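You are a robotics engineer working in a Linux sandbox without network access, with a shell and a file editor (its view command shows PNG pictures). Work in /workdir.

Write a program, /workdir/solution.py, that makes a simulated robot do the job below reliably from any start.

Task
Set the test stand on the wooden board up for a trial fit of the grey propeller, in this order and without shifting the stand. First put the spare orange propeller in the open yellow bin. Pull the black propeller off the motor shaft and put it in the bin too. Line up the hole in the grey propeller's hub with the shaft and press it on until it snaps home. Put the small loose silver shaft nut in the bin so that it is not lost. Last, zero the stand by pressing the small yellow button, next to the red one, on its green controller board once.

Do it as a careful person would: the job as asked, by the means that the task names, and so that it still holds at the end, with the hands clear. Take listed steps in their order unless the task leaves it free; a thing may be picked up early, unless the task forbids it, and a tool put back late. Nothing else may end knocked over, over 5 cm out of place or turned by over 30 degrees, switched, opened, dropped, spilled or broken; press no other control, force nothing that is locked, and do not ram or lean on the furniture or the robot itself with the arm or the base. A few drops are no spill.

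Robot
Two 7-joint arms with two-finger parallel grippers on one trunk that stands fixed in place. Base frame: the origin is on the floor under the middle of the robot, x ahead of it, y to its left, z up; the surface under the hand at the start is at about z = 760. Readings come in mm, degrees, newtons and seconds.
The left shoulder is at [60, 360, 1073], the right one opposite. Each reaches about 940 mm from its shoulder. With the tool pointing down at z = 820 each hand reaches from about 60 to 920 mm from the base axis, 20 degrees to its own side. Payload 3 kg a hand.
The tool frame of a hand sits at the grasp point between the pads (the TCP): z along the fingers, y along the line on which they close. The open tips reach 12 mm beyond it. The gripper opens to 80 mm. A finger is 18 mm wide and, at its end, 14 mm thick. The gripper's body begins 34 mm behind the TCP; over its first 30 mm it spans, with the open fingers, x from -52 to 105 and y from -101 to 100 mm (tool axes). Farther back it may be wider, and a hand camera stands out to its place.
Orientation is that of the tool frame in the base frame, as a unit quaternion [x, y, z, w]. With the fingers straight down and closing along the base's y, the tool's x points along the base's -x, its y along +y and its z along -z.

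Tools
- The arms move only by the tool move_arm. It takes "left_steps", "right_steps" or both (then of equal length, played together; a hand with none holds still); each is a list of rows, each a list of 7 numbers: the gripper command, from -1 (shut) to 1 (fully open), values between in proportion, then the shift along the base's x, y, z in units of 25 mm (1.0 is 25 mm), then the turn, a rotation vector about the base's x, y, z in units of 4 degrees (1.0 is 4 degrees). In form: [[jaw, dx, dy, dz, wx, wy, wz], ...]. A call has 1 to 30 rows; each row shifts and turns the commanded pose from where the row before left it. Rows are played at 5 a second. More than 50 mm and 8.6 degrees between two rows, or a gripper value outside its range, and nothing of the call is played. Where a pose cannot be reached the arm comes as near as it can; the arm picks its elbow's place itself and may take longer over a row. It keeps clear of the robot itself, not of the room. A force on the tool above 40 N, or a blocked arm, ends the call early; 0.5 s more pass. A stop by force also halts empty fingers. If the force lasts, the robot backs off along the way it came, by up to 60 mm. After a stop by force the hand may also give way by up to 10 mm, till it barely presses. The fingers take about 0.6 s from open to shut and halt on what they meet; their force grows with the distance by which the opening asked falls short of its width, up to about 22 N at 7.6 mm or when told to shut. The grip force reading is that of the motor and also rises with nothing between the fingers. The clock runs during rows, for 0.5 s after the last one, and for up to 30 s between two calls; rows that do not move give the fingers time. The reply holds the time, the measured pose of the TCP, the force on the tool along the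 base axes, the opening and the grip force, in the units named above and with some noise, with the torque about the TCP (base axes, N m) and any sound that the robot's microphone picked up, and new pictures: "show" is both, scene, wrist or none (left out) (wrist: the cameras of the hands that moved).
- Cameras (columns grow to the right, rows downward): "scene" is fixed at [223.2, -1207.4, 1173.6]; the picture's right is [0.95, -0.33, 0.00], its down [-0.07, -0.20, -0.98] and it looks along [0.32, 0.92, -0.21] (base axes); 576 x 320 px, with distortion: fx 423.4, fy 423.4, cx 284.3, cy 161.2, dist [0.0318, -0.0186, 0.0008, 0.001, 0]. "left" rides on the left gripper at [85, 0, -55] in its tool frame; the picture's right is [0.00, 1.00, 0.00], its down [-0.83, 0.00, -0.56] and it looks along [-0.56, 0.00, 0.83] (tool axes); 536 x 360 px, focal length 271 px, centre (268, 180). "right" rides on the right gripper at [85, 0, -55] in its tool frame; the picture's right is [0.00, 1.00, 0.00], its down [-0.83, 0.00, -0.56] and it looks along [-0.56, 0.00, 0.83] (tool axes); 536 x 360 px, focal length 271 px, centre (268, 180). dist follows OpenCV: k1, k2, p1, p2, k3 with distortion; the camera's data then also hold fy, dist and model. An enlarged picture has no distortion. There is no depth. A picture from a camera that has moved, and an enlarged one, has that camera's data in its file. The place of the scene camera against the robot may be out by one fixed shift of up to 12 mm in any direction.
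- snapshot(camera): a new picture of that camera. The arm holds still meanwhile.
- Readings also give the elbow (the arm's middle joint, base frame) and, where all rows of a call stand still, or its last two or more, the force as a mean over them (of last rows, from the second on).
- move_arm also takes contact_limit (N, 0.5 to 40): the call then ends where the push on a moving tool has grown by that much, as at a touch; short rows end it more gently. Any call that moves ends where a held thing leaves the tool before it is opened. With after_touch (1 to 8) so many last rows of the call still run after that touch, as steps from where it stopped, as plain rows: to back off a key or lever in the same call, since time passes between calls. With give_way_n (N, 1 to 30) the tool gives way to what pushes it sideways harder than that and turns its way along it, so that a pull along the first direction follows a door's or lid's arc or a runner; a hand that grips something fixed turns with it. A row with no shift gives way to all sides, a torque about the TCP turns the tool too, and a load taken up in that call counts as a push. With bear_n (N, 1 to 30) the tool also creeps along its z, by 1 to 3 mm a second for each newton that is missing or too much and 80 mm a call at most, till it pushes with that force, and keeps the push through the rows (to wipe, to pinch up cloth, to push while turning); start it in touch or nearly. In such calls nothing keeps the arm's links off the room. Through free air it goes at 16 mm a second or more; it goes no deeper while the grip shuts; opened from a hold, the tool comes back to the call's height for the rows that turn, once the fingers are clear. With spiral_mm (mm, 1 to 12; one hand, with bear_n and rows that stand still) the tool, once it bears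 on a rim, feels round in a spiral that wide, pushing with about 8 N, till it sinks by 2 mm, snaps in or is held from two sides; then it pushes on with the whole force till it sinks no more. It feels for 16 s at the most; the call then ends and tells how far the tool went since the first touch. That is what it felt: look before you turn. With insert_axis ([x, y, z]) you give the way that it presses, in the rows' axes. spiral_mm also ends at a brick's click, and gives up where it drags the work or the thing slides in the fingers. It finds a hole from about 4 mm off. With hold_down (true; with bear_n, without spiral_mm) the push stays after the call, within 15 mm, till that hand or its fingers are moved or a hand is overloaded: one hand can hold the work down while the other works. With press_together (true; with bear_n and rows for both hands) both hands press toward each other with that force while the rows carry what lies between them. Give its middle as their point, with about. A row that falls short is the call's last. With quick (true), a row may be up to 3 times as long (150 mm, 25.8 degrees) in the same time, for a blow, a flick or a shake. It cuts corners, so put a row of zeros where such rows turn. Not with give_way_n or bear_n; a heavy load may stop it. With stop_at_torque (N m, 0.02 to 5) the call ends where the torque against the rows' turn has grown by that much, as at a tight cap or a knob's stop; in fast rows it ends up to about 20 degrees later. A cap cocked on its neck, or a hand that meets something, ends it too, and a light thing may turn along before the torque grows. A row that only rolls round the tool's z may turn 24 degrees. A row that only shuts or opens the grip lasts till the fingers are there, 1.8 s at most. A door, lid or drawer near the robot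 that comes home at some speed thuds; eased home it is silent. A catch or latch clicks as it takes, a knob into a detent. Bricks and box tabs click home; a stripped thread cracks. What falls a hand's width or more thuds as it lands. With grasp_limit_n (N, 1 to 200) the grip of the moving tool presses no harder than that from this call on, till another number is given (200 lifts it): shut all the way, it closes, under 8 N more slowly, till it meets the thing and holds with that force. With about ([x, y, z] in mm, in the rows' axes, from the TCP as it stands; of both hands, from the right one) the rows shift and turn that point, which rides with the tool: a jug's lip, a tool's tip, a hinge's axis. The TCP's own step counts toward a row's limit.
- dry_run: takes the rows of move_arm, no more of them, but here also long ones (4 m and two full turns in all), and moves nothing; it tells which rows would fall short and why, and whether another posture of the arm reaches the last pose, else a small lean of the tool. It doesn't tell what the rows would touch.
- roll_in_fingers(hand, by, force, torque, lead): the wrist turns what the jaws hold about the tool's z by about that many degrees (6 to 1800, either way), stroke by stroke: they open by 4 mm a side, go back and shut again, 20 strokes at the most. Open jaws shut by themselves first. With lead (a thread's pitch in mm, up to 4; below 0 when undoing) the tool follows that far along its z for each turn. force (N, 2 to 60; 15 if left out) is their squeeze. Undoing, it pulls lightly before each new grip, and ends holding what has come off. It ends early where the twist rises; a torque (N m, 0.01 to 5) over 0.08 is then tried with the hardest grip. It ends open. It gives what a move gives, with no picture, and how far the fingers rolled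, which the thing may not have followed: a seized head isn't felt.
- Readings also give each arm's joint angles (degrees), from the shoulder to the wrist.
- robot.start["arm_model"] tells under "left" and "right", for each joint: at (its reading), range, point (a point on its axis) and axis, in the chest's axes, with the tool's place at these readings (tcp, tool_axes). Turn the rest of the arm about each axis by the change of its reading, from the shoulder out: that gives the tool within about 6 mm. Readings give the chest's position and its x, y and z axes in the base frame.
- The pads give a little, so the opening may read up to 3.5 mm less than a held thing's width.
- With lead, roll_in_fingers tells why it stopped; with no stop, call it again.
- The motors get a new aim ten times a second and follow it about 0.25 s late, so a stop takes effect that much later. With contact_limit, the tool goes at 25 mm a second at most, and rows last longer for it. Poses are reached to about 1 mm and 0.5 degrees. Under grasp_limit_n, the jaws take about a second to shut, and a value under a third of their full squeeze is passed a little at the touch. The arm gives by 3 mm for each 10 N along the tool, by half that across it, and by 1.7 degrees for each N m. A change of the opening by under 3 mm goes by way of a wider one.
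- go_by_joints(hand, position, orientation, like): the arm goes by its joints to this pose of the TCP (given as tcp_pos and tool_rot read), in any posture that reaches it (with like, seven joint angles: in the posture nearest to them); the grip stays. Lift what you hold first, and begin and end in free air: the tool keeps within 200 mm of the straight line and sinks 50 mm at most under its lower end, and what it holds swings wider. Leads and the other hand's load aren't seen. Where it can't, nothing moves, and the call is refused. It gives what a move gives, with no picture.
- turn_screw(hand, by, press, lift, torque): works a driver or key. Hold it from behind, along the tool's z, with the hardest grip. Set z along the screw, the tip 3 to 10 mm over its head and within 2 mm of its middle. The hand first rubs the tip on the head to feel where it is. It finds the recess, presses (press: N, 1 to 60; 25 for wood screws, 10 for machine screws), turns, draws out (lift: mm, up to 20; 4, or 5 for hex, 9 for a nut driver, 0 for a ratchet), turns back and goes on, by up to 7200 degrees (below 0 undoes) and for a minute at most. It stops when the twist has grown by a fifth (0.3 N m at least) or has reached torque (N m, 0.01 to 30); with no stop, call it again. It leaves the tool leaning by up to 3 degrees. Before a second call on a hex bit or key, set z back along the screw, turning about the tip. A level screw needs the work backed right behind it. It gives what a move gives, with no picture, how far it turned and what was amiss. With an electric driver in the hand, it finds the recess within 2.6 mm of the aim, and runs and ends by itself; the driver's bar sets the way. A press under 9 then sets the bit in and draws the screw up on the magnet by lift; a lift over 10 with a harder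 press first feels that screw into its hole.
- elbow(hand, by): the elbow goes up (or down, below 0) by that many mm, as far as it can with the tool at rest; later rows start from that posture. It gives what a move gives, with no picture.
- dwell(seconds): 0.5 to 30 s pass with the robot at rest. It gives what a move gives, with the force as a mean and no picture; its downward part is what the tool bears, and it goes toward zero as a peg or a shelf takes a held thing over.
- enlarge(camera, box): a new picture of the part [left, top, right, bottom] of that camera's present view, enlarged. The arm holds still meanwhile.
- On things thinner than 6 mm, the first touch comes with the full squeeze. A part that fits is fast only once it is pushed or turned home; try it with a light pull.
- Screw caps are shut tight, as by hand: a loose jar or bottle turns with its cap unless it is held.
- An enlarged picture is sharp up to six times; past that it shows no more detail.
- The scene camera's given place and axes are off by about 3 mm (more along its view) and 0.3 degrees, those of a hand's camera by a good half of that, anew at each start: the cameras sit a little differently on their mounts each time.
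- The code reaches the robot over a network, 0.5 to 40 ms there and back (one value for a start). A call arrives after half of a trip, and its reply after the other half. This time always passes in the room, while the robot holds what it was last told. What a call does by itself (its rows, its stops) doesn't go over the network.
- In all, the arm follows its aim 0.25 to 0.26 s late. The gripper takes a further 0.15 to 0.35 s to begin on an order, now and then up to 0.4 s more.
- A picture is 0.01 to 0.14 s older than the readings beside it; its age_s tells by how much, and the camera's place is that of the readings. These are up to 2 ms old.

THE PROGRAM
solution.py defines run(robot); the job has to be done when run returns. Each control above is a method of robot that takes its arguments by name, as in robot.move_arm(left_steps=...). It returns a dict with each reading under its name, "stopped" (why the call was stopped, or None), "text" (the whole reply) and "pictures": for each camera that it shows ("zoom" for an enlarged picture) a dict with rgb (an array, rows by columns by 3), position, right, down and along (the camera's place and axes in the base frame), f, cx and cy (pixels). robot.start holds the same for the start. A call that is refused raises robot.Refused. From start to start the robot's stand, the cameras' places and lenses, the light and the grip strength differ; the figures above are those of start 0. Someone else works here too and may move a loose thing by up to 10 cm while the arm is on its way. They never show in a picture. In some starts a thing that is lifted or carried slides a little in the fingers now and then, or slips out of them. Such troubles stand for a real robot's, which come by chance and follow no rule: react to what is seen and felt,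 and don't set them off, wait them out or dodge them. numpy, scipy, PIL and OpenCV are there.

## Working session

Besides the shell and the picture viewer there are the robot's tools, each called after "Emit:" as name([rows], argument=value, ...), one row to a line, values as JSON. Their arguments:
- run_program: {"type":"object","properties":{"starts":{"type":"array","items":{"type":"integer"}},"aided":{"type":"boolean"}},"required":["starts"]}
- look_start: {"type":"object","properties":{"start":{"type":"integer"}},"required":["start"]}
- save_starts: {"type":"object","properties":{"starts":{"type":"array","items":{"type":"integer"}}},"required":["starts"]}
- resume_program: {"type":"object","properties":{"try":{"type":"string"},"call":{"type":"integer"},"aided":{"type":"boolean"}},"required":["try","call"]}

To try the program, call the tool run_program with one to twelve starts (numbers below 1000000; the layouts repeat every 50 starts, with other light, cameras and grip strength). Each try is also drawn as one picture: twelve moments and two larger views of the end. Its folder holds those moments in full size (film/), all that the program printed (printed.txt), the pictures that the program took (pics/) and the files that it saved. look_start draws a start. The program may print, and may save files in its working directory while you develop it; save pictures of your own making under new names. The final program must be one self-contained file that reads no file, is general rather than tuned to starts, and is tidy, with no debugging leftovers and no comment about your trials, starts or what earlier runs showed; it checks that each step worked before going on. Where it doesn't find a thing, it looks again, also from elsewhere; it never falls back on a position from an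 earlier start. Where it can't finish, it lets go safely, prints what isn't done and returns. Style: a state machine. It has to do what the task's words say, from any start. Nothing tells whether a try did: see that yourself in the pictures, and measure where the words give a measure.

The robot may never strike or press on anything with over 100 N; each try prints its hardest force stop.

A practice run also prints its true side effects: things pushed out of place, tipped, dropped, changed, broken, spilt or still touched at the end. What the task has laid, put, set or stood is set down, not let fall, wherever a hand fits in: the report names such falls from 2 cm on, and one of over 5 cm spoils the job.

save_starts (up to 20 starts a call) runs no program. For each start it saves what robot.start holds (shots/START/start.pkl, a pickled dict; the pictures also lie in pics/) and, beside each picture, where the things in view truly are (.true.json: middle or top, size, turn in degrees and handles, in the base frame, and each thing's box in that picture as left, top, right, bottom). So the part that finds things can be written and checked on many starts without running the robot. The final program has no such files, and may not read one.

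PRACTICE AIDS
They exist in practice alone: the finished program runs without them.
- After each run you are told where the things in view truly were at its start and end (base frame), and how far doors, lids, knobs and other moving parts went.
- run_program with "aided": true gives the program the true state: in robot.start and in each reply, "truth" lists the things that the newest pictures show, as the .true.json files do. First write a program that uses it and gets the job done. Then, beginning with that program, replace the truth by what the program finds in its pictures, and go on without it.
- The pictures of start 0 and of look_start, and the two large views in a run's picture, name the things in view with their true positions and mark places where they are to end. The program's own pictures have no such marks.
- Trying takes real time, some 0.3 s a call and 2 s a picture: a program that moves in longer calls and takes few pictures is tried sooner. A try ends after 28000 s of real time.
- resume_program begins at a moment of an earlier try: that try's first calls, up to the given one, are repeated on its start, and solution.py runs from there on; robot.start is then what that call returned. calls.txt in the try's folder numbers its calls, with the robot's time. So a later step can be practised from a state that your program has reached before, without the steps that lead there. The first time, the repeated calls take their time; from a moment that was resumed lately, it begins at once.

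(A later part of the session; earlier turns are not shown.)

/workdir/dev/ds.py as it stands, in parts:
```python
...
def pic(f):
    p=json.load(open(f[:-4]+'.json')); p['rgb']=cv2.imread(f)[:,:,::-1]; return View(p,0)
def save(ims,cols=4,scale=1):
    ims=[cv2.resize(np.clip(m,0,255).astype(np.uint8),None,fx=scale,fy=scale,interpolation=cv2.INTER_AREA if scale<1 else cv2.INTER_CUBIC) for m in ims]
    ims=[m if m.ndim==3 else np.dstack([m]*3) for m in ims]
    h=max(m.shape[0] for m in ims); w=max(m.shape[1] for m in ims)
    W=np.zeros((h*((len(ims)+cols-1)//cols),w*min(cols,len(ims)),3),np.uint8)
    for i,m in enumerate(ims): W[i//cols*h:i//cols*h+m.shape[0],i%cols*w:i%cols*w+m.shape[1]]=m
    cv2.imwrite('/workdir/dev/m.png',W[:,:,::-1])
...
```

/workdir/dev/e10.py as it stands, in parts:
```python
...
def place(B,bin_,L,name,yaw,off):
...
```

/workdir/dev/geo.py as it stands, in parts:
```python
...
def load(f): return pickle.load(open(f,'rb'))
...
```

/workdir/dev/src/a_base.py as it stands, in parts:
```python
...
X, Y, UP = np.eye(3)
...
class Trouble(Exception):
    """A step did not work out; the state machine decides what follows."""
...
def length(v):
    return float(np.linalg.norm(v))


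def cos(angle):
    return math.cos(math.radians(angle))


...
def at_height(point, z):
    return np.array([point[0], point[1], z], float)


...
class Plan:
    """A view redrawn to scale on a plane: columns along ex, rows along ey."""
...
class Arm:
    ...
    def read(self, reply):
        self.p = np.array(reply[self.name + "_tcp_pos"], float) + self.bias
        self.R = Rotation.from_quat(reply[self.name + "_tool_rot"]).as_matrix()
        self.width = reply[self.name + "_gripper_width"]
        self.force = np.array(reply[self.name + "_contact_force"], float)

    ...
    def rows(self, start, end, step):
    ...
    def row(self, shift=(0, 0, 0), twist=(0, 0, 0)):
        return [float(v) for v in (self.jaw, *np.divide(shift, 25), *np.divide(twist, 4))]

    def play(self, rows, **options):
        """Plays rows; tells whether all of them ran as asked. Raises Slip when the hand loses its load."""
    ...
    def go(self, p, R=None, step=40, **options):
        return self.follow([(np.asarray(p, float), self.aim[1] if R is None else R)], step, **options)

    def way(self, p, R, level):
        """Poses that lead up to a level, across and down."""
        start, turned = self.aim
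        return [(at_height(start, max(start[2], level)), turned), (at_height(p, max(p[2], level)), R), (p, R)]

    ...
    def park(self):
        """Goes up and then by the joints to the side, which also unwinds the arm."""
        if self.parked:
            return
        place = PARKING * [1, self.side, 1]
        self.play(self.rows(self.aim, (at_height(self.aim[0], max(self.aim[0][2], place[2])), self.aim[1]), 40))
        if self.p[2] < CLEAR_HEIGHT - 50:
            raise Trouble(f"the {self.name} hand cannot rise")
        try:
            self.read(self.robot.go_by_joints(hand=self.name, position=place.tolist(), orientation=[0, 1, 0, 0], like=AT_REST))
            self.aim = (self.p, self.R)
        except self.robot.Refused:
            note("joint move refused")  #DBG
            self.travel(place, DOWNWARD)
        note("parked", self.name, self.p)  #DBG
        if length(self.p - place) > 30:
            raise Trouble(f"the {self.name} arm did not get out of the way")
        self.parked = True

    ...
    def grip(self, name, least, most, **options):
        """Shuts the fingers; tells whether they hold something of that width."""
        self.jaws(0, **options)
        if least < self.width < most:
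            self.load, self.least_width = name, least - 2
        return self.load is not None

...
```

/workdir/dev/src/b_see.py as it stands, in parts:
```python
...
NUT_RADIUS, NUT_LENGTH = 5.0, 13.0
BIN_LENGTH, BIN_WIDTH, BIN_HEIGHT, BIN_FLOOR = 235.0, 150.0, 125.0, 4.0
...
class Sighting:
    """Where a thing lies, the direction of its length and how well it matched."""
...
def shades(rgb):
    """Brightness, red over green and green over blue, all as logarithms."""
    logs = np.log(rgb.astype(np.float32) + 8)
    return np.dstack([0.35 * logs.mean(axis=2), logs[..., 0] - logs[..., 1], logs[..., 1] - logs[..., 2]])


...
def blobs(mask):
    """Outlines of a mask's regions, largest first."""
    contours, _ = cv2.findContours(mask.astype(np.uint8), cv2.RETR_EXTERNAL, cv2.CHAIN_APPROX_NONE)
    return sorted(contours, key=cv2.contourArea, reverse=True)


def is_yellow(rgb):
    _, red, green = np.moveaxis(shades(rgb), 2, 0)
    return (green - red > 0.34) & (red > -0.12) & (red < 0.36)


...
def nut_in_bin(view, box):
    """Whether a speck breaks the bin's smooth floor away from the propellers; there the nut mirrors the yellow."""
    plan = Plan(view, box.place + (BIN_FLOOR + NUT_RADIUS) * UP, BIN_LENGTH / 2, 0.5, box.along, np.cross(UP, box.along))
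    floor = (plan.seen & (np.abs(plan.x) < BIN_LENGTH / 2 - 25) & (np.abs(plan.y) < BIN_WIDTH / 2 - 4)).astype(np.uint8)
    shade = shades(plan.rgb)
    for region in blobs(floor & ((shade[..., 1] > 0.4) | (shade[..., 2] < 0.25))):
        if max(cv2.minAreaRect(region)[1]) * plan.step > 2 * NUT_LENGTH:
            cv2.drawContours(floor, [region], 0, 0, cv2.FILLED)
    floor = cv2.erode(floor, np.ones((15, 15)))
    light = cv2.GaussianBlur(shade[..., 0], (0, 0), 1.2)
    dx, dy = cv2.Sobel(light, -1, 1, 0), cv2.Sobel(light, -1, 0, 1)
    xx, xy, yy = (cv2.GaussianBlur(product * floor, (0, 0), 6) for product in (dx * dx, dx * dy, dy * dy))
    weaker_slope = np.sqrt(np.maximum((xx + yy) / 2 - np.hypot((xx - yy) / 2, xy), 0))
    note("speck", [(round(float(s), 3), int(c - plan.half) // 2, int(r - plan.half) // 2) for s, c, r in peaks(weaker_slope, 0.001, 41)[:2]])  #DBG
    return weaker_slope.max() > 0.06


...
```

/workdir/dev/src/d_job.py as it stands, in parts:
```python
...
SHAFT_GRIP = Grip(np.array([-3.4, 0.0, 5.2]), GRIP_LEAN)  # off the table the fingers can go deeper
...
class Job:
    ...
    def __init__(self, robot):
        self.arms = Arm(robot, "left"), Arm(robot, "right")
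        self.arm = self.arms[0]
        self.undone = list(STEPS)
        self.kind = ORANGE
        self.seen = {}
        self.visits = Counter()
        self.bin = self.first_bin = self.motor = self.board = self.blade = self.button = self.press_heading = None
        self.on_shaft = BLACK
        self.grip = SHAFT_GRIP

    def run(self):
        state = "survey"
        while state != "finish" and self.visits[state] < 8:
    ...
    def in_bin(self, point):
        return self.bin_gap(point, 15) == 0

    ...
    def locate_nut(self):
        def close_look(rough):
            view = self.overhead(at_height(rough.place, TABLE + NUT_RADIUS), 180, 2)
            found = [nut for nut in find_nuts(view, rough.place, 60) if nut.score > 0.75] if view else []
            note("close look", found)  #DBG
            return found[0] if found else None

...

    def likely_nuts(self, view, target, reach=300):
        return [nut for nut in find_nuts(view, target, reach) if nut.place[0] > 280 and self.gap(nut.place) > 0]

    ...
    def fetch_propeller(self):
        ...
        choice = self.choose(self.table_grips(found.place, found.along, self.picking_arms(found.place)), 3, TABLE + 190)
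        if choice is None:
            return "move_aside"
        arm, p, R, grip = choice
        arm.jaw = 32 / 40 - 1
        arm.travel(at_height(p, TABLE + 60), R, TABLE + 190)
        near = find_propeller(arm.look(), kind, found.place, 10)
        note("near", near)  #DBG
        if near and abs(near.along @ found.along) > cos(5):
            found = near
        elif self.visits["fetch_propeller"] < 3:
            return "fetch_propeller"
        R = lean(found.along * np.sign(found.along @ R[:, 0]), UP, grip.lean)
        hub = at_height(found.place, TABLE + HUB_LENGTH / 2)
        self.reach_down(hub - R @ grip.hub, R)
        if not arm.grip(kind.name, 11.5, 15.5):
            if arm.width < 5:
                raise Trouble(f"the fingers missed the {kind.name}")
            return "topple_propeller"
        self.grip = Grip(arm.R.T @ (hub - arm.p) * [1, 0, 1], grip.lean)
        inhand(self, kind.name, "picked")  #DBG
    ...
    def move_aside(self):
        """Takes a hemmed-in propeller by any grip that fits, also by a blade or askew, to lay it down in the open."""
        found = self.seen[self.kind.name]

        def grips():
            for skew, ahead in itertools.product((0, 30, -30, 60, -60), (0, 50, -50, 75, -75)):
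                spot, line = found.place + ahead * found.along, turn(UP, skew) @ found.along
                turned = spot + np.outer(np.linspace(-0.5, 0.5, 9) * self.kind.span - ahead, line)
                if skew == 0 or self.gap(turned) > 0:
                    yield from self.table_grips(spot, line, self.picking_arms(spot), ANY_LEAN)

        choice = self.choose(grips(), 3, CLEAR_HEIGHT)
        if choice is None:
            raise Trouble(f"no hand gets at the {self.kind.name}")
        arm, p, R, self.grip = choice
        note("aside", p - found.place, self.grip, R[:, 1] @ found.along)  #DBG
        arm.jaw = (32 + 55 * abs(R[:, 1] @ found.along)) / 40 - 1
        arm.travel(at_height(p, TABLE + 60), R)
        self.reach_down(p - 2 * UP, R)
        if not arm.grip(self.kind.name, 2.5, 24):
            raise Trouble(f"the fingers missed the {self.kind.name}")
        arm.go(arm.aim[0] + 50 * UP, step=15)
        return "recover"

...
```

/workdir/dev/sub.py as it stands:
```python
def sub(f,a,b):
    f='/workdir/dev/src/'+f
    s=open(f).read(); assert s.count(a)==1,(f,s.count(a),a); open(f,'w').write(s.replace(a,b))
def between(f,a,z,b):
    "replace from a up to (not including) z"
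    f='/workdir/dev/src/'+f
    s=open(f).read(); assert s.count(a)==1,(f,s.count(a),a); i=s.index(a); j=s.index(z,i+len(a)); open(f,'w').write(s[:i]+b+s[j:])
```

```bash
cd /workdir; sed -n 341,700p dev/src/d_job.py
```

```text
    def topple_propeller(self):
        """Pushes a propeller that stands on edge between the fingers over, away from bin and stand."""
        arm = self.arm
        arm.jaws(20)
        p, R = arm.p + 9 * UP, arm.R
        shift = max((18 * R[:, 1], -18 * R[:, 1]), key=lambda shift: self.gap(p + 3 * shift))
        arm.follow([(p, R), (p + shift, R), (p + shift + 30 * UP, R)], step=6)
        return "fetch_propeller"

    def reach_down(self, p, R):
        """Lowers the open fingers till they feel the table, and lifts them just clear of it."""
        arm = self.arm
        arm.settle(p + 9 * UP, R, step=15)
        if arm.go(p - 8 * UP, step=2, contact_limit=3) or arm.p[2] > p[2] + 4:
            raise Trouble("the fingers did not meet the table where it should be")
        arm.settle(at_height(p, arm.p[2] + 1))

    def hand_over(self):
        """Passes the propeller to the other hand, which takes a blade's tip so that it can hang down into the bin."""
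        giver, taker, span = self.arm, self.other(self.arm), self.kind.span
        swing = turn(UP, 48 * giver.side)
        along, normal, across = swing @ -X, swing @ unit([0, giver.side, 1]), swing @ unit([0, giver.side, -1])
        giving = lean(along, normal, GRIP_LEAN)
        droop = math.degrees(math.asin((PINCH_HEIGHT - 9) / (span - PINCH_INSET))) + 2
        taking = lean(along, -across, -droop)
        for spot in self.free_spots(along, span, 220):
            hub = spot + 100 * UP
            hold = hub - giving @ self.grip.hub
            pinch = hub + along * (span / 2 - PINCH_INSET) - 5 * taking[:, 2]
            approach = taker.way(pinch - 70 * across, taking, CLEAR_HEIGHT) + [(pinch - 30 * across, taking)]
            if giver.comfortable(hold, giving) and giver.reaches(giver.way(hold, giving, TABLE + 150)):
                break
        else:
            raise Trouble("there is no place for the hands to meet")
        giver.travel(hold, giving, TABLE + 150)
        giver.settle(hold)
        taker.jaw = 36 / 40 - 1
        taker.follow(approach)
        giver.play([giver.row()])
        inhand(self, self.kind.name, "giving")  #DBG
        taker.settle(pinch, step=10)
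        if not taker.grip(self.kind.name, 0.6, 16):
            raise Trouble("the second hand missed the blade")
        giver.jaws(32)
        self.grip = Grip(taking.T @ (hub - pinch), -droop)
        giver.go(giver.aim[0] + 50 * normal, step=15)
        self.use(taker)
        inhand(self, self.kind.name, "taken")  #DBG
        return "lay_in_bin"

    def lay_in_bin(self):
        arm, span = self.arm, self.kind.span
        along = turn(UP, 200 if arm.side > 0 else 24) @ self.bin.along
        stretch = math.sqrt((span - PINCH_INSET) ** 2 - (PINCH_HEIGHT - 9) ** 2)
        p = self.bin.place - along * (stretch / 2 - 6) + PINCH_HEIGHT * UP
        arm.travel(p + 155 * UP, lean(-along, UP, 0))
        if not self.sink_into_bin([p + 55 * UP, p], 8) or arm.p[2] > p[2] + 6:
            return "refind_bin"
        inhand(self, self.kind.name, "down")  #DBG
        self.seen[self.kind.name] = Sighting(arm.p, along, 0)
        arm.jaws(14)
        return "check_bin"

    def sink_into_bin(self, stages, force):
        """Goes down till the last stage or a touch; before each stage it looks whether the bin still stands there."""
        for p in stages:
            if self.visits["refind_bin"] < 2 and bin_has_moved(self.arm.look(), self.bin):
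                return False
            if not self.arm.go(p, step=5, contact_limit=force):
                break
        return True

    def refind_bin(self):
        arm = self.arm
        arm.go(at_height(arm.p, CLEAR_HEIGHT), step=10)
        self.locate_bin(self.bin)
        return "put_nut" if arm.load == NUT else "lay_in_bin"

    def check_bin(self):
        view = self.locate_bin(self.bin)
        return self.step_done() if propeller_in_bin(view, self.kind, self.bin) else "fetch_propeller"

    def shaft_arm(self):
        """The arm on the side that the shaft points to."""
        return self.arms[int(self.motor.along[1] < 0)]

    def shaft_pose(self, ahead, aside=(0, 0)):
        """The hand's pose with the hub that it holds ahead of its seat, and aside along and across the blades."""
        axis = self.motor.along
        R = lean(-self.blade, axis, self.grip.lean)
        return self.motor.place + (SEATED + ahead) * axis + aside[0] * self.blade + aside[1] * R[:, 1] - R @ self.grip.hub, R

    def measure_shaft(self):
        """Looks down the shaft for its end and for the way the black propeller's blades stand."""
        arm, axis = self.use(self.shaft_arm()), self.motor.along
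        if self.blade is None:
            level = np.cross(UP, axis)
            self.blade = unit(UP + level * np.sign(level @ X))
        self.grip, arm.jaw = SHAFT_GRIP, 32 / 40 - 1
        arm.travel(*self.shaft_pose(85, (34, 0)))
        view = arm.look(self.motor.place, 3)
        if BLACK.name in self.seen and not blades_on_shaft(view, self.motor.place, axis, self.blade):
            self.on_shaft = None
            return self.next_step()
        hub = find_shaft_tip(view, self.motor.place, axis)
        blade = None if hub is None else find_blades(arm.look(), hub, axis)
        if blade is None:
            self.motor = None
            raise Trouble("the black propeller was not seen on the shaft")
        note("shaft", hub - self.motor.place, blade)  #DBG
        self.motor.place, self.blade = hub, blade * np.sign(blade @ self.blade)
        return "pull_propeller"

    def pull_propeller(self):
        arm, axis = self.arm, self.motor.along
        arm.go(*self.shaft_pose(35))
        hub = find_shaft_tip(arm.look(self.motor.place, 3), self.motor.place, axis)
        if hub is not None:
            note("shaft", hub - self.motor.place)  #DBG
            self.motor.place = (self.motor.place + hub) / 2
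        arm.go(*self.shaft_pose(14), step=10)
        if not arm.settle(*self.shaft_pose(0), step=4, contact_limit=4):
            raise Trouble("the fingers met something on their way to the hub")
        if not arm.grip(BLACK.name, 11, 15.5):
            raise Trouble("the fingers missed the black propeller's hub")
        arm.go(arm.p + 30 * axis, step=3)
        self.on_shaft = None
        inhand(self, BLACK.name, "pulled")  #DBG
        arm.go(arm.aim[0] + 40 * axis + 30 * UP)
        return "hand_over"

    def fit_propeller(self):
        arm, axis = self.arm, self.motor.along
        arm.travel(*self.shaft_pose(70, (38, 25)), TABLE + 170)
        hub = find_flange(arm.look(self.motor.place, 3), self.motor.place, axis)
        note("flange", hub if hub is None else hub - self.motor.place)  #DBG
        if hub is None:
            raise Trouble("the bare shaft was not seen")
        self.motor.place = hub
        for spiral in (1.8, 1.8, 2.3, 2.8):
            arm.go(*self.shaft_pose(30), step=10)
            self.measure_held_hub()
            arm.settle(*self.shaft_pose(17.5), step=6, within=0.7)
            arm.play([arm.row()] * 5, bear_n=3, spiral_mm=spiral, insert_axis=[float(v) for v in -axis])
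            note("inserted", (arm.p - self.shaft_pose(0)[0]) @ axis)  #DBG
            if "snap" in arm.heard:
                break
        else:
            raise Trouble("the grey propeller did not snap home")
        self.on_shaft = GREY
        arm.jaws(32)
        arm.go(arm.p + 35 * axis, step=8)
        return "check_fit"

    def measure_held_hub(self):
        """Corrects the hub's place and tilt in the hand by a close look at it."""
        arm = self.arm
        view = arm.look(arm.p + arm.R @ self.grip.hub, 4)
        shift, tilt, clarity = fit_hub(view, arm.p + arm.R @ self.grip.hub, HUB_AXES @ arm.R.T)
        self.grip = Grip(self.grip.hub + shift @ HUB_AXES, GRIP_LEAN + tilt)
        note("held hub", shift, tilt, clarity)  #DBG
        inhand(self, GREY.name, "before fit")  #DBG
        if clarity < 0.3 or abs(tilt) > 9 or self.grip.hub[0] < -8.5 or self.grip.hub[2] > 13.5:
            raise Trouble("the grey propeller has slid too far in the fingers")

    def check_fit(self):
        arm = self.use(self.shaft_arm())
        arm.travel(*self.shaft_pose(70, (34, 0)), CLEAR_HEIGHT if arm.parked else TABLE)
        if blades_on_shaft(arm.look(self.motor.place, 3), self.motor.place, self.motor.along, self.blade):
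            return self.step_done()
        self.on_shaft = None
        raise Trouble("the grey propeller did not stay on the shaft")

    def fetch_nut(self):
        found = self.locate_nut()
        arms = self.nearest_first(self.bin.place)
        grips = (self.table_grips(found.place, turn(UP, skew) @ found.along, [arm], ANY_LEAN)
                 for arm in arms for skew in (0, 30, -30, 60, -60, 90))
        choice = self.choose(itertools.chain(*grips), 3, CLEAR_HEIGHT)
        if choice is None:
            raise Trouble("no hand gets at the shaft nut")
        arm, p, R, self.grip = choice
        arm.jaw = 30 / 40 - 1
        arm.travel(at_height(p, TABLE + 45), R)
        near = find_nuts(arm.look(found.place, 2), found.place, 20)
        note("near", near, self.grip)  #DBG
        if not any(length(nut.place - found.place) < 8 for nut in near) and self.visits["fetch_nut"] < 3:
            return "fetch_nut"
        self.reach_down(p - 2 * UP, R)
        if not arm.grip(NUT, 5, 15):
            raise Trouble("the fingers missed the shaft nut")
        inhand(self, "spinner nut", "picked")  #DBG
        arm.go(arm.aim[0] + 50 * UP, step=20)
        return "put_nut" if arm is arms[0] else "recover"

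    def put_nut(self):
        """Leans the hand so that its body fits between the bin's walls, and sets the nut down beside the propellers."""
        arm = self.arm
        side = np.cross(UP, self.bin.along) * arm.side
        p = self.bin.place + 50 * side + 27 * UP
        arm.travel(p + 190 * UP, lean(side, UP, GRIP_LEAN), TABLE + 200)
        if not self.sink_into_bin([p], 4) or arm.p[2] > p[2] + 20:
            return "refind_bin"
        inhand(self, "spinner nut", "down")  #DBG
        self.seen[NUT] = Sighting(arm.p, X, 0)
        arm.jaws(20)
        arm.go(arm.p + 150 * UP, step=15)
        return "check_nut"

    def check_nut(self):
        """The nut has to show in the bin and to have left the hand there; with only one of these signs, the table must be bare."""
        place = self.seen[NUT].place
        self.locate_bin(self.bin)
        signs = nut_in_bin(self.arm.look(self.bin.place, 2.5), self.bin), self.in_bin(place)
        note("nut in bin", signs)  #DBG
        if all(signs):
            return self.step_done()
        view = any(signs) and self.overhead(at_height(place, TABLE), 300)
        if view and not any(nut.score > 0.8 for nut in self.likely_nuts(view, place, 180)):
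            return self.step_done()
        return "fetch_nut"

    def press_pose(self, target, toward):
        """The pose that puts a spot near one corner of the shut fingertips on target, with that corner lowest."""
        for slant in range(23, 29):
            R = frame(heading(toward) * sin(slant) - UP * cos(slant), heading(toward + 68 * self.arm.side))
            p = target - R @ [-4, -11 * np.sign(R[:, 1] @ heading(toward)), 12]
            if self.arm.stretch(p - 4 * UP, R) < FULL_STRETCH - 5:
                break
        return p, R

    def find_button(self):
        """Finds the yellow cap beside the red one and fixes its place from three sides."""
        arm = self.use(self.nearest_first(self.board)[0])
        arm.jaw = -1
        middle, outward = at_height(self.board, TABLE + 25), arm.outward(self.board)
        p, R = self.press_pose(middle, bearing(outward) - 8 * arm.side)
        arm.travel(p + 170 * UP - 30 * outward + 30 * at_height(R[:, 0], 0), R, TABLE + 260)
        view = arm.look(middle, 2)
        caps = find_buttons(view, middle, 60)
        if caps is None:
            self.motor = None
            raise Trouble("the yellow button was not found")
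        yellow, red = caps
        rays = [view.ray_to(yellow)]
        self.press_heading = bearing(red - yellow) + 41 * arm.side
        p, R = self.press_pose(yellow, self.press_heading)
        for shift in (105 * UP - 90 * outward + 30 * at_height(R[:, 0], 0), 28 * UP):
            arm.follow([(at_height(p + shift, p[2] + 105), R), (p + shift, R)])
            view = arm.look(yellow, 4)
            caps = find_buttons(view, yellow, 25)
            if caps is None:
                raise Trouble("the yellow button went out of sight")
            rays.append(view.ray_to(caps[0]))
        middle, miss = meet(rays)
        self.button = view.onto(view.pixel(caps[0]), middle) + 0.8 * UP
        note("button", self.button, middle, miss)  #DBG
        if miss > 1.5 or length(self.button - yellow) > 10:
            raise Trouble("the looks at the yellow button disagree")
        return "press_button"

    def press_button(self):
        """Dips the fingertip a little deeper each time, so that the button clicks once and is let go at once."""
        arm, dip = self.arm, 6
        p, R = self.press_pose(self.button, self.press_heading)
        arm.settle(p + (dip + 3) * UP, R, step=8, within=0.7)
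        for _ in range(24):
            stopped = not arm.play([arm.row(-(dip + 0.6) * UP), arm.row(dip * UP)])
            if "click" in arm.heard:
                note("click at", arm.p - p - dip * UP)  #DBG
                self.step_done()
            if not self.undone or stopped or arm.p[2] < p[2] + dip - 7:
                break
        arm.follow([(arm.p + 30 * UP, arm.R), (arm.p + 200 * UP - 60 * arm.outward(arm.p), arm.R)])
        if self.undone:
            raise Trouble("the yellow button did not click")
        return "finish"

    def recover(self):
        """Draws both hands back and lays down whatever they still hold."""
        for arm in sorted(self.arms, key=lambda arm: arm.load is not None):
            self.withdraw(arm)
        for arm in self.arms:
            if arm.load:
                self.lay_down(self.use(arm))
        return self.next_step()

    def withdraw(self, arm):
        if arm.parked:
            return
        if not arm.load:
            arm.jaws(max(arm.width, 24))
        if self.motor and length(arm.p - self.motor.place) < 60:
            arm.go(arm.p + 45 * self.motor.along, step=6)
        elif not self.in_bin(arm.p):
            arm.go(arm.p - 25 * arm.R[:, 2], step=6)
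        if not arm.load:
            arm.park()

    def lay_down(self, arm):
        """Puts what a hand holds on a free spot of the table."""
        name, turned = arm.load, [lean(side, UP, self.grip.lean) for side in (-X, X)]
        choice = self.choose(((arm, spot - R @ self.grip.hub, R, spot)
                              for spot in self.free_spots(X, GREY.span, 150) for R in turned), 10, CLEAR_HEIGHT)
        if choice is None:
            raise Trouble(f"there is no place for the {name}")
        _, p, R, spot = choice
        arm.travel(at_height(p, CLEAR_HEIGHT - 50), R)
        arm.go(p - 5 * UP, step=5, contact_limit=3)
        inhand(self, name, "laid")  #DBG
        self.seen[name] = Sighting(spot, X, 0)
        arm.jaws(32)
        arm.go(arm.p + 60 * UP, step=15)

    def finish(self):
        for _ in range(3):
            try:
                self.recover()
                for arm in self.arms:
                    arm.park()
                break
            except (Trouble, self.arm.robot.Refused) as trouble:
                print(f"finish: {trouble}")
        print("Not done: " + "; ".join(STEPS[step] for step in self.undone) if self.undone else "All steps are done.")


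def run(robot):
    Job(robot).run()
```

```bash
cd /workdir; cat dev/n3.py; cat dev/n1.py; cat dev/sub.py; cat dev/ds.py; cat dev/t_near.py; cat dev/t_drop.py; ls /tmp/nutset.pkl
```

```text
exec(open('/workdir/dev/ds.py').read())
L=[]
def note(*a): L.append(a[1])
for f,p,a,k in pickle.load(open('/tmp/nutset.pkl','rb')):
    if k!='zoom': continue
    print(f[14:],nut_in_bin(pic(f),Sighting(p,a,1)),L[-1])
exec(open('/workdir/dev/ds.py').read())
def note(*a): pass
S=[]
for d in sorted(glob.glob('/workdir/runs/0[23]*_start*')):
    fs=sorted(glob.glob(d+'/pics/*.png')); box=None
    for f in fs:
        j=json.load(open(f[:-4]+'.json')); z=j['position'][2]
        if j['along'][2]>-0.99 or j['position'][1]<120: continue
        if 'left' in f and abs(z-1160)<8:
            b=find_bin(pic(f),at_height(j['position'],TABLE),260)
            if b and b.score>0.9: box=b; S.append((f,box,'wide'))
        elif 'zoom' in f and box and z>1040 and length((np.array(j['position'])-box.place)[:2])<70: S.append((f,box,'zoom'))
pickle.dump([(f,b.place,b.along,k) for f,b,k in S],open('/tmp/nutset.pkl','wb'))
print(len(S),sum(k=='zoom' for *_,k in S))
def sub(f,a,b):
    f='/workdir/dev/src/'+f
    s=open(f).read(); assert s.count(a)==1,(f,s.count(a),a); open(f,'w').write(s.replace(a,b))
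def between(f,a,z,b):
    "replace from a up to (not including) z"
    f='/workdir/dev/src/'+f
    s=open(f).read(); assert s.count(a)==1,(f,s.count(a),a); i=s.index(a); j=s.index(z,i+len(a)); open(f,'w').write(s[:i]+b+s[j:])
import glob,pickle,json,sys
src=''.join(open('/workdir/dev/src/'+f).read() for f in ('a_base.py','b_see.py','c_stand.py') if glob.glob('/workdir/dev/src/'+f))
exec(src)
np.set_printoptions(precision=2,suppress=True,linewidth=200)
RUNS=sorted(glob.glob('/workdir/runs/02[34]_start*'))
def lv(d,n):
    v=View.__new__(View); v.__dict__.update(pickle.load(open(f'{d}/{n}.pkl','rb'))); return v
def off(d): return pickle.load(open(d+'/off.pkl','rb'))
def old(f):
    return View(pickle.load(open(f,'rb')),0)
def pic(f):
    p=json.load(open(f[:-4]+'.json')); p['rgb']=cv2.imread(f)[:,:,::-1]; return View(p,0)
def save(ims,cols=4,scale=1):
    ims=[cv2.resize(np.clip(m,0,255).astype(np.uint8),None,fx=scale,fy=scale,interpolation=cv2.INTER_AREA if scale<1 else cv2.INTER_CUBIC) for m in ims]
    ims=[m if m.ndim==3 else np.dstack([m]*3) for m in ims]
    h=max(m.shape[0] for m in ims); w=max(m.shape[1] for m in ims)
    W=np.zeros((h*((len(ims)+cols-1)//cols),w*min(cols,len(ims)),3),np.uint8)
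    for i,m in enumerate(ims): W[i//cols*h:i//cols*h+m.shape[0],i%cols*w:i%cols*w+m.shape[1]]=m
    cv2.imwrite('/workdir/dev/m.png',W[:,:,::-1])
C0=np.array([811.3,-97.3,874.]); A0=heading(136); B0=heading(46)*cos(44)+UP*sin(44)
def note(*a): print('  ',*a)


import random
def run(robot):
    job=Job(robot)
    rnd=random.Random(int(robot.start['pictures']['left']['rgb'].sum())+SEED)
    TN={NUT:'spinner nut'}
    left=dict(COUNT); st={'n':0}
    def hook(state):
        real=getattr(Job,state)
        def f(self):
            arm=self.arm; name=arm.load
            if not left.get(name) or (state=='lay_in_bin')!=(left[name]==1 and name in (ORANGE.name,BLACK.name)): return real(self)
            left[name]-=1
            if state=='lay_in_bin':
                st['pending']=name; note('INDUCED lay'); raise Trouble('lay down')
            for _ in range(200):
                d=rnd.uniform(50,100) if name!=NUT else rnd.uniform(25,70)
                if name!=NUT and rnd.random()<0.5:
                    ax=self.motor.along; spot=self.motor.place+ax*rnd.uniform(25,70)+np.cross(UP,ax)*rnd.uniform(-60,60); z=TABLE+110
                    if self.on_shaft: continue
                    yaw=bearing(ax)+90+rnd.uniform(-40,40)
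                else:
                    s=rnd.choice((-1,-1,1)); spot=self.bin.place+Y*s*(75+d)+X*rnd.uniform(-50,60); yaw=rnd.uniform(-35,35); z=TABLE+150
                    if name==NUT: z=TABLE+50; yaw=90*s
                R=lean(heading(yaw+(0 if name==NUT else rnd.choice((0,180)))),UP,self.grip.lean if name!=NUT else -20)
                p=at_height(spot,z)-R@self.grip.hub
                if self.fits(arm,p,R,4) and p[2]-TABLE>45: break
            else: return real(self)
            arm.travel(p,R); arm.load=None; arm.jaws(20)
            note('INDUCED',name,spot); st['pending']=name
            raise Slip(name,arm.p)
        setattr(Job,state,f)
    for s in ('hand_over','fit_propeller','put_nut','lay_in_bin'): hook(s)
    rec=Job.recover
    def recover(self):
        nxt=rec(self)
        name=st.pop('pending',None)
        if name:
            p=at_height(self.seen[name].place,TABLE); st['n']+=1
            v=self.overhead(p,420); keep('d%d_wide'%st['n'],v)
            t=truth(robot.snapshot(camera=self.arm.name),TN.get(name,name))
            note('LANDED',st['n'],name,t and (t['centre'],t['yaw'],t['tilt']))
        return nxt
    Job.recover=recover
    views=Job.table_views
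    def few(self,hint):
        for k,x in enumerate(views(self,hint)):
            if hint is not None and k>2: return
            yield x
    Job.table_views=few
    state='survey'
    while state!='finish' and job.undone[0]!='zero':
        job.visits[state]+=1; note('>>>>',state)
        try: state=getattr(job,state)()
        except (Trouble,robot.Refused) as tr:
            note('TROUBLE',tr); print(state,tr)
            if isinstance(tr,Slip): job.seen[tr.thing]=Sighting(tr.place,X,0)
            state='recover'
        if job.visits[state]>=(4 if state not in ('fetch_propeller','recover','hand_over') else 8):
            print('GAVE UP',job.undone[0]); note('GAVE UP'); job.undone.pop(0); job.visits.clear(); state='recover'
    for a in job.arms: a.park()
SEED=0;COUNT={ORANGE.name:2,BLACK.name:2,GREY.name:1,NUT:1}


import random
def run(robot):
    job=Job(robot)
    seed=int(abs(robot.start['left_tcp_pos'][0]*10+robot.start['pictures']['left']['rgb'].sum()))+SEED
    rnd=random.Random(seed)
    TN={NUT:'spinner nut'}
    plan={ORANGE.name:[rnd.uniform(60,900) for _ in range(N_OR)],BLACK.name:[rnd.uniform(40,330) for _ in range(N_BL)],GREY.name:[rnd.uniform(130,480) for _ in range(N_GR)],NUT:[rnd.uniform(40,700) for _ in range(N_NUT)]}
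    st={'d':0,'n':0}
    play=Arm.play; grip=Arm.grip
    def g(self,name,*a,**o):
        if not job.other(self).load: st['d']=0
        return grip(self,name,*a,**o)
    def spy(self,rows,**o):
        name=self.load
        if name and plan[name] and not o and not job.other(self).load:
            for i,r in enumerate(rows):
                st['d']+=25*length(r[1:4])
                if st['d']>plan[name][0]:
                    d=plan[name].pop(0); st['d']=0
                    self.load=None; w=(self.width+5)/40-1
                    play(self,rows[:i]+[[w]+r[1:] for r in rows[i:i+3]]+[[w]+[0]*6]*3)
                    note('INDUCED',name,'%.0f'%d,self.p); st['pending']=name
                    raise Slip(name,self.p)
        return play(self,rows,**o)
    Arm.play=spy; Arm.grip=g
    rec=Job.recover
    def recover(self):
        nxt=rec(self)
        name=st.pop('pending',None)
        if name:
            p=at_height(self.seen[name].place,TABLE); st['n']+=1
            v=self.overhead(p,420); keep('d%d_wide'%st['n'],v)
            t=truth(robot.snapshot(camera=self.arm.name),TN.get(name,name))
            note('LANDED',st['n'],name,t and (t['centre'],t['yaw'],t['tilt'],t['foot_top_z']))
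            pickle.dump((name,p,t),open('d%d_true.pkl'%st['n'],'wb'))
            if t:
                v=self.overhead(np.array(t['centre']),250)
                if v: keep('d%d_close'%st['n'],v)
        return nxt
    Job.recover=recover
    views=Job.table_views
    def few(self,hint):
        for k,x in enumerate(views(self,hint)):
            if hint is not None and k>1: return
            yield x
    Job.table_views=few
    state,troubles='survey',0
    while state!='finish' and job.undone[0]!='zero':
        step=job.undone[0]; note('>>>>',state,step)
        try: state=getattr(job,state)()
        except (Trouble,robot.Refused) as tr:
            note('TROUBLE',state,tr)
            if isinstance(tr,Slip): job.seen[tr.thing]=Sighting(tr.place,X,0)
            else: troubles+=1; print(state,tr)
            state='recover'
            if troubles>1:
                print('GAVE UP',step); job.undone.pop(0)
        if step not in job.undone: troubles=0
    for a in job.arms: a.park()
SEED=0;N_OR=1;N_BL=2;N_GR=2;N_NUT=2
/tmp/nutset.pkl
```

```bash
cd /workdir; cat > /tmp/e.py <<'EOF'
exec(open('/workdir/dev/sub.py').read())
between('b_see.py','''    for region in blobs(floor & ((shade[..., 1] > 0.4)''','''    light = cv2.GaussianBlur(shade[..., 0]''','''    propellers = cv2.dilate((plan.seen & ((shade[..., 1] > 0.33) | (shade[..., 2] < 0.25))).astype(np.uint8), np.ones((5, 5)))
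    for region in blobs(propellers):
        if max(cv2.minAreaRect(region)[1]) * plan.step > 2 * NUT_LENGTH:
            cv2.drawContours(floor, [region], 0, 0, cv2.FILLED)
    floor = cv2.erode(floor, np.ones((11, 11)))
''')
EOF
python /tmp/e.py; python dev/n3.py
```

```text
030_start1/pics/222_zoom.png True [(0.129, 0, 62), (0.032, 54, 58)]
030_start3/pics/213_zoom.png True [(0.118, 1, 62), (0.035, 49, -64)]
030_start6/pics/164_zoom.png True [(0.15, 0, 61), (0.05, -86, 63)]
030_start7/pics/188_zoom.png True [(0.138, -2, 67), (0.11, 88, 47)]
034_start10/pics/235_zoom.png True [(0.096, -1, 54), (0.072, 14, 22)]
034_start3/pics/226_zoom.png True [(0.126, -3, 57), (0.041, 48, -64)]
034_start8/pics/238_zoom.png True [(0.3, 87, 61), (0.123, -2, 60)]
034_start9/pics/211_zoom.png True [(0.091, -3, 63), (0.044, 80, 61)]
037_start0/pics/279_zoom.png True [(0.114, 6, 59), (0.027, 43, -63)]
037_start2/pics/290_zoom.png True [(0.133, -10, 57), (0.023, -87, -55)]
037_start3/pics/356_zoom.png True [(0.122, 7, 62), (0.046, 49, -63)]
038_start0/pics/472_zoom.png False [(0.023, 42, -63), (0.021, 53, -36)]
038_start0/pics/513_zoom.png False [(0.025, 45, -63), (0.02, -86, 55)]
038_start0/pics/549_zoom.png False [(0.024, 43, -62), (0.021, 52, -34)]
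038_start0/pics/591_zoom.png False [(0.025, 43, -63), (0.02, 52, -34)]
038_start1/pics/426_zoom.png False [(0.028, 44, -62), (0.026, 55, -3)]
```

```bash
cd /workdir; cat > /tmp/v.py <<'EOF'
exec(open('/workdir/dev/ds.py').read())
ims=[]
for f,p,a,k in pickle.load(open('/tmp/nutset.pkl','rb')):
    if k!='zoom' or not any(s in f for s in ('030_start7','034_start10','034_start8','038_start1')): continue
    box=Sighting(p,a,1); view=pic(f)
    plan = Plan(view, box.place + (BIN_FLOOR + NUT_RADIUS) * UP, BIN_LENGTH / 2, 0.5, box.along, np.cross(UP, box.along))
    shade = shades(plan.rgb)
    m=(plan.seen & ((shade[..., 1] > 0.33) | (shade[..., 2] < 0.25)))
    ims+=[plan.rgb[70:-70],m[70:-70]*255]
save(ims,2,0.8)
EOF
python /tmp/v.py
```

```text
(no output)
```

View /workdir/dev/m.png

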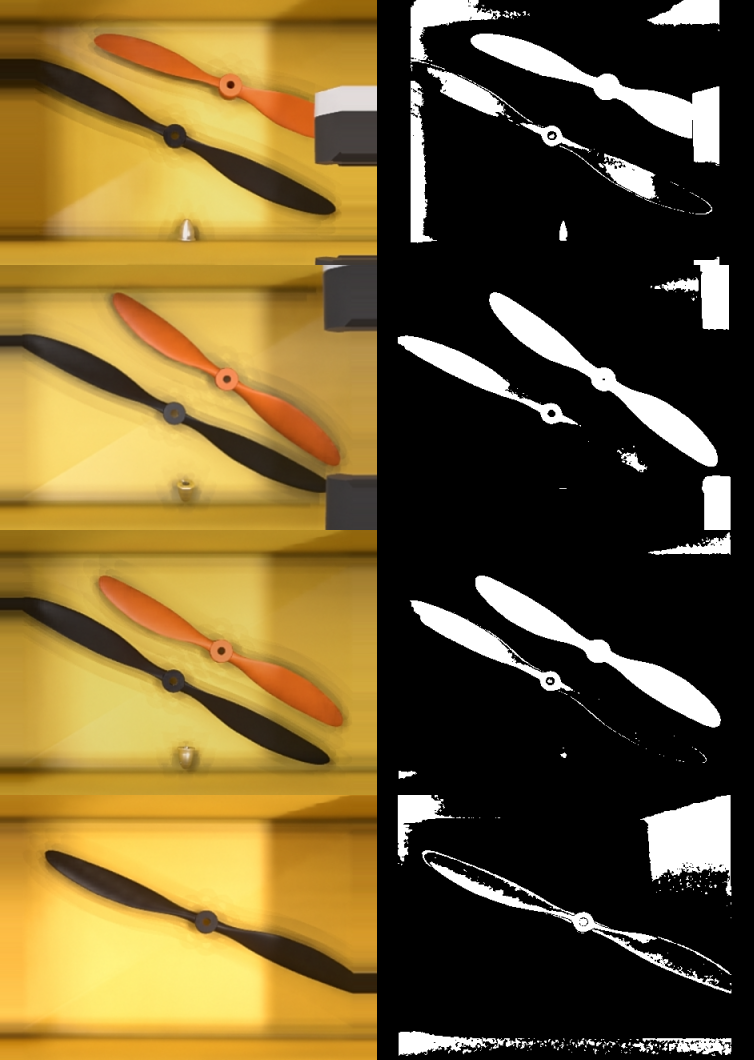

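```bash
cd /workdir; cat > /tmp/e.py <<'EOF'
exec(open('/workdir/dev/sub.py').read())
between('b_see.py','''    propellers = cv2.dilate((plan.seen''','''        if max(cv2.minAreaRect(region)[1]) * plan.step > 2''','''    propellers = plan.seen & ((shade[..., 0] < 1.52) | (shade[..., 1] > 0.42) | (shade[..., 2] < 0.25))
    for region in blobs(cv2.dilate(propellers.astype(np.uint8), np.ones((5, 5)))):
''')
EOF
python /tmp/e.py; python dev/n3.py
```

```text
030_start1/pics/222_zoom.png True [(0.129, 0, 62), (0.052, -86, 63)]
030_start3/pics/213_zoom.png True [(0.164, 29, -13), (0.118, 1, 62)]
030_start6/pics/164_zoom.png True [(0.15, 0, 61), (0.05, -86, 63)]
030_start7/pics/188_zoom.png True [(0.138, -2, 67), (0.034, -83, 55)]
034_start10/pics/235_zoom.png True [(0.096, -1, 54), (0.029, 54, -37)]
034_start3/pics/226_zoom.png True [(0.126, -3, 57), (0.034, 46, -63)]
034_start8/pics/238_zoom.png True [(0.123, -2, 60), (0.025, 44, -63)]
034_start9/pics/211_zoom.png True [(0.112, 14, -11), (0.091, -3, 63)]
037_start0/pics/279_zoom.png True [(0.114, 6, 59), (0.026, 44, -63)]
037_start2/pics/290_zoom.png True [(0.133, -10, 57), (0.022, -87, -55)]
037_start3/pics/356_zoom.png True [(0.122, 7, 62), (0.037, 47, -62)]
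038_start0/pics/472_zoom.png False [(0.023, 43, -62), (0.021, 53, -36)]
038_start0/pics/513_zoom.png False [(0.026, 45, -63), (0.02, -86, 55)]
038_start0/pics/549_zoom.png False [(0.024, 43, -62), (0.021, 52, -34)]
038_start0/pics/591_zoom.png False [(0.025, 44, -62), (0.02, 52, -34)]
038_start1/pics/426_zoom.png False [(0.035, 45, -62), (0.025, 55, -3)]
```

```bash
cd /workdir; cat > /tmp/e.py <<'EOF'
exec(open('/workdir/dev/sub.py').read())
sub('b_see.py','''((shade[..., 0] < 1.52) | (shade[..., 1] > 0.42) | (shade[..., 2] < 0.25))''','''((shade[..., 0] < 1.52) | (shade[..., 2] - shade[..., 1] < 0.25))''')
EOF
python /tmp/e.py; python dev/n3.py
```

```text
030_start1/pics/222_zoom.png True [(0.129, 0, 62), (0.052, -86, 63)]
030_start3/pics/213_zoom.png True [(0.118, 1, 62), (0.032, 48, -63)]
030_start6/pics/164_zoom.png True [(0.15, 0, 61), (0.05, -86, 63)]
030_start7/pics/188_zoom.png True [(0.138, -2, 67), (0.034, -83, 55)]
034_start10/pics/235_zoom.png True [(0.096, -1, 54), (0.029, 54, -37)]
034_start3/pics/226_zoom.png True [(0.126, -3, 57), (0.034, 46, -63)]
034_start8/pics/238_zoom.png True [(0.123, -2, 60), (0.025, 44, -63)]
034_start9/pics/211_zoom.png True [(0.091, -3, 63), (0.038, -31, -62)]
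037_start0/pics/279_zoom.png True [(0.114, 6, 59), (0.026, 44, -63)]
037_start2/pics/290_zoom.png True [(0.133, -10, 57), (0.022, -87, -55)]
037_start3/pics/356_zoom.png True [(0.122, 7, 62), (0.037, 47, -62)]
038_start0/pics/472_zoom.png False [(0.025, 40, -11), (0.023, 43, -62)]
038_start0/pics/513_zoom.png True [(0.246, 20, -19), (0.026, 45, -63)]
038_start0/pics/549_zoom.png False [(0.024, 43, -62), (0.023, 44, -9)]
038_start0/pics/591_zoom.png False [(0.027, 38, -12), (0.025, 44, -62)]
038_start1/pics/426_zoom.png False [(0.035, 45, -62), (0.025, 55, -3)]
```

```bash
cd /workdir; cat > /tmp/e.py <<'EOF'
exec(open('/workdir/dev/sub.py').read())
sub('b_see.py','''((shade[..., 0] < 1.52) | (shade[..., 2] - shade[..., 1] < 0.25))''','''((shade[..., 0] < 1.52) | ~is_yellow(plan.rgb))''')
EOF
python /tmp/e.py; python dev/n3.py; cat > /tmp/v.py <<'EOF'
exec(open('/workdir/dev/ds.py').read())
ims=[]
for f,p,a,k in pickle.load(open('/tmp/nutset.pkl','rb')):
    if k!='zoom' or not any(s in f for s in ('513','030_start1','030_start6')): continue
    box=Sighting(p,a,1); view=pic(f)
    plan = Plan(view, box.place + (BIN_FLOOR + NUT_RADIUS) * UP, BIN_LENGTH / 2, 0.5, box.along, np.cross(UP, box.along))
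    shade = shades(plan.rgb)
    m=plan.seen & ((shade[..., 0] < 1.52) | ~is_yellow(plan.rgb))
    ims+=[plan.rgb[70:-70],m[70:-70]*255]
save(ims,2,0.6)
EOF
python /tmp/v.py
```

```text
030_start1/pics/222_zoom.png True [(0.129, 0, 62), (0.031, 54, 58)]
030_start3/pics/213_zoom.png True [(0.118, 1, 62), (0.032, 48, -63)]
030_start6/pics/164_zoom.png True [(0.15, 0, 61), (0.025, -85, -2)]
030_start7/pics/188_zoom.png True [(0.138, -2, 67), (0.034, 48, 12)]
034_start10/pics/235_zoom.png True [(0.096, -1, 54), (0.029, 54, -37)]
034_start3/pics/226_zoom.png True [(0.126, -3, 57), (0.034, 46, -63)]
034_start8/pics/238_zoom.png True [(0.123, -2, 60), (0.025, 44, -63)]
034_start9/pics/211_zoom.png True [(0.091, -3, 63), (0.03, 48, -62)]
037_start0/pics/279_zoom.png True [(0.114, 6, 59), (0.026, 44, -63)]
037_start2/pics/290_zoom.png True [(0.064, 0, 62), (0.022, -87, -55)]
037_start3/pics/356_zoom.png True [(0.122, 7, 62), (0.037, 47, -62)]
038_start0/pics/472_zoom.png False [(0.023, 43, -62), (0.021, 53, -36)]
038_start0/pics/513_zoom.png False [(0.026, 45, -63), (0.02, -86, 55)]
038_start0/pics/549_zoom.png False [(0.024, 43, -62), (0.021, 52, -34)]
038_start0/pics/591_zoom.png False [(0.025, 44, -62), (0.02, 52, -34)]
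038_start1/pics/426_zoom.png False [(0.034, 45, -62), (0.025, 55, -3)]
```

View /workdir/dev/m.png

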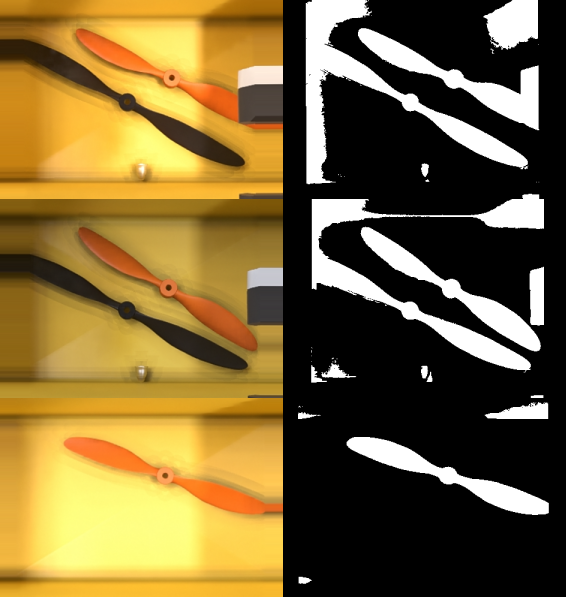

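```bash
cd /workdir; cat > /tmp/e.py <<'EOF'
exec(open('/workdir/dev/sub.py').read())
sub('b_see.py','weaker_slope.max() > 0.06','weaker_slope.max() > 0.05')
sub('d_job.py','arm.grip(self.kind.name, 2.5, 24)','arm.grip(self.kind.name, 0.6, 24)')
between('d_job.py','''        if self.motor and length(arm.p - self.motor.place) < 60:
            arm.go(arm.p + 45''','''        if not arm.load:
            arm.park()''','''        if self.motor and length(arm.p - self.motor.place) < 60:
            arm.nudge(45 * self.motor.along, 6)
        elif not self.in_bin(arm.p):
            arm.nudge(-25 * arm.R[:, 2], 6)
''')
sub('a_base.py','''    def way(self, p, R, level):''','''    def nudge(self, shift, step):
        """Shifts the hand as far as it gets."""
        self.play(self.rows(self.aim, (self.aim[0] + shift, self.aim[1]), step))

    def way(self, p, R, level):''')
sub('a_base.py','''        self.play(self.rows(self.aim, (at_height(self.aim[0], max(self.aim[0][2], place[2])), self.aim[1]), 40))
''','''        self.nudge(max(place[2] - self.aim[0][2], 0) * UP, 40)
''')
sub('d_job.py','''        if choice is None:
            raise Trouble(f"there is no place for the {name}")''','''        if choice is None:
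            arm.park()
            raise Trouble(f"there is no place for the {name}")''')
sub('d_job.py','''        if near and abs(near.along @ found.along) > cos(5):
            found = near
        elif self.visits["fetch_propeller"] < 3:
            return "fetch_propeller"
''','''        confirmed = near and abs(near.along @ found.along) > cos(5)
        if self.looks_again(confirmed):
            return "fetch_propeller"
        found = near if confirmed else found
''')
sub('d_job.py','''        if not any(length(nut.place - found.place) < 8 for nut in near) and self.visits["fetch_nut"] < 3:
''','''        if self.looks_again(any(length(nut.place - found.place) < 8 for nut in near)):
''')
sub('d_job.py','''    def likely_nuts(self''','''    def looks_again(self, confirmed):
        """A thing that does not show where the fingers are about to go is located anew, but not twice in a row."""
        self.in_doubt = not confirmed and not self.in_doubt
        return self.in_doubt

    def likely_nuts(self''')
sub('d_job.py','''        self.grip = SHAFT_GRIP

    def run''','''        self.grip = SHAFT_GRIP
        self.in_doubt = False

    def run''')
sub('d_job.py','TABLE + NUT_RADIUS), 180, 2)','TABLE + NUT_RADIUS), 250, 3)')
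EOF
python /tmp/e.py; bash dev/build.sh; cat dev/lg.sh
```

```text
1534 /workdir/solution.py
# lg.sh run [from] : notes only
grep -v '^[0-9]' /workdir/runs/$1/log.txt | sed 's/Sighting//g; s/array//g; s/place=//g; s/along=//g; s/np.float32//g; s/score=//g; s/\(0\.[0-9][0-9]\)[0-9]*/\1/g; s/, face=.up.//g; s/  */ /g' | cut -c1-${2:-170}
```

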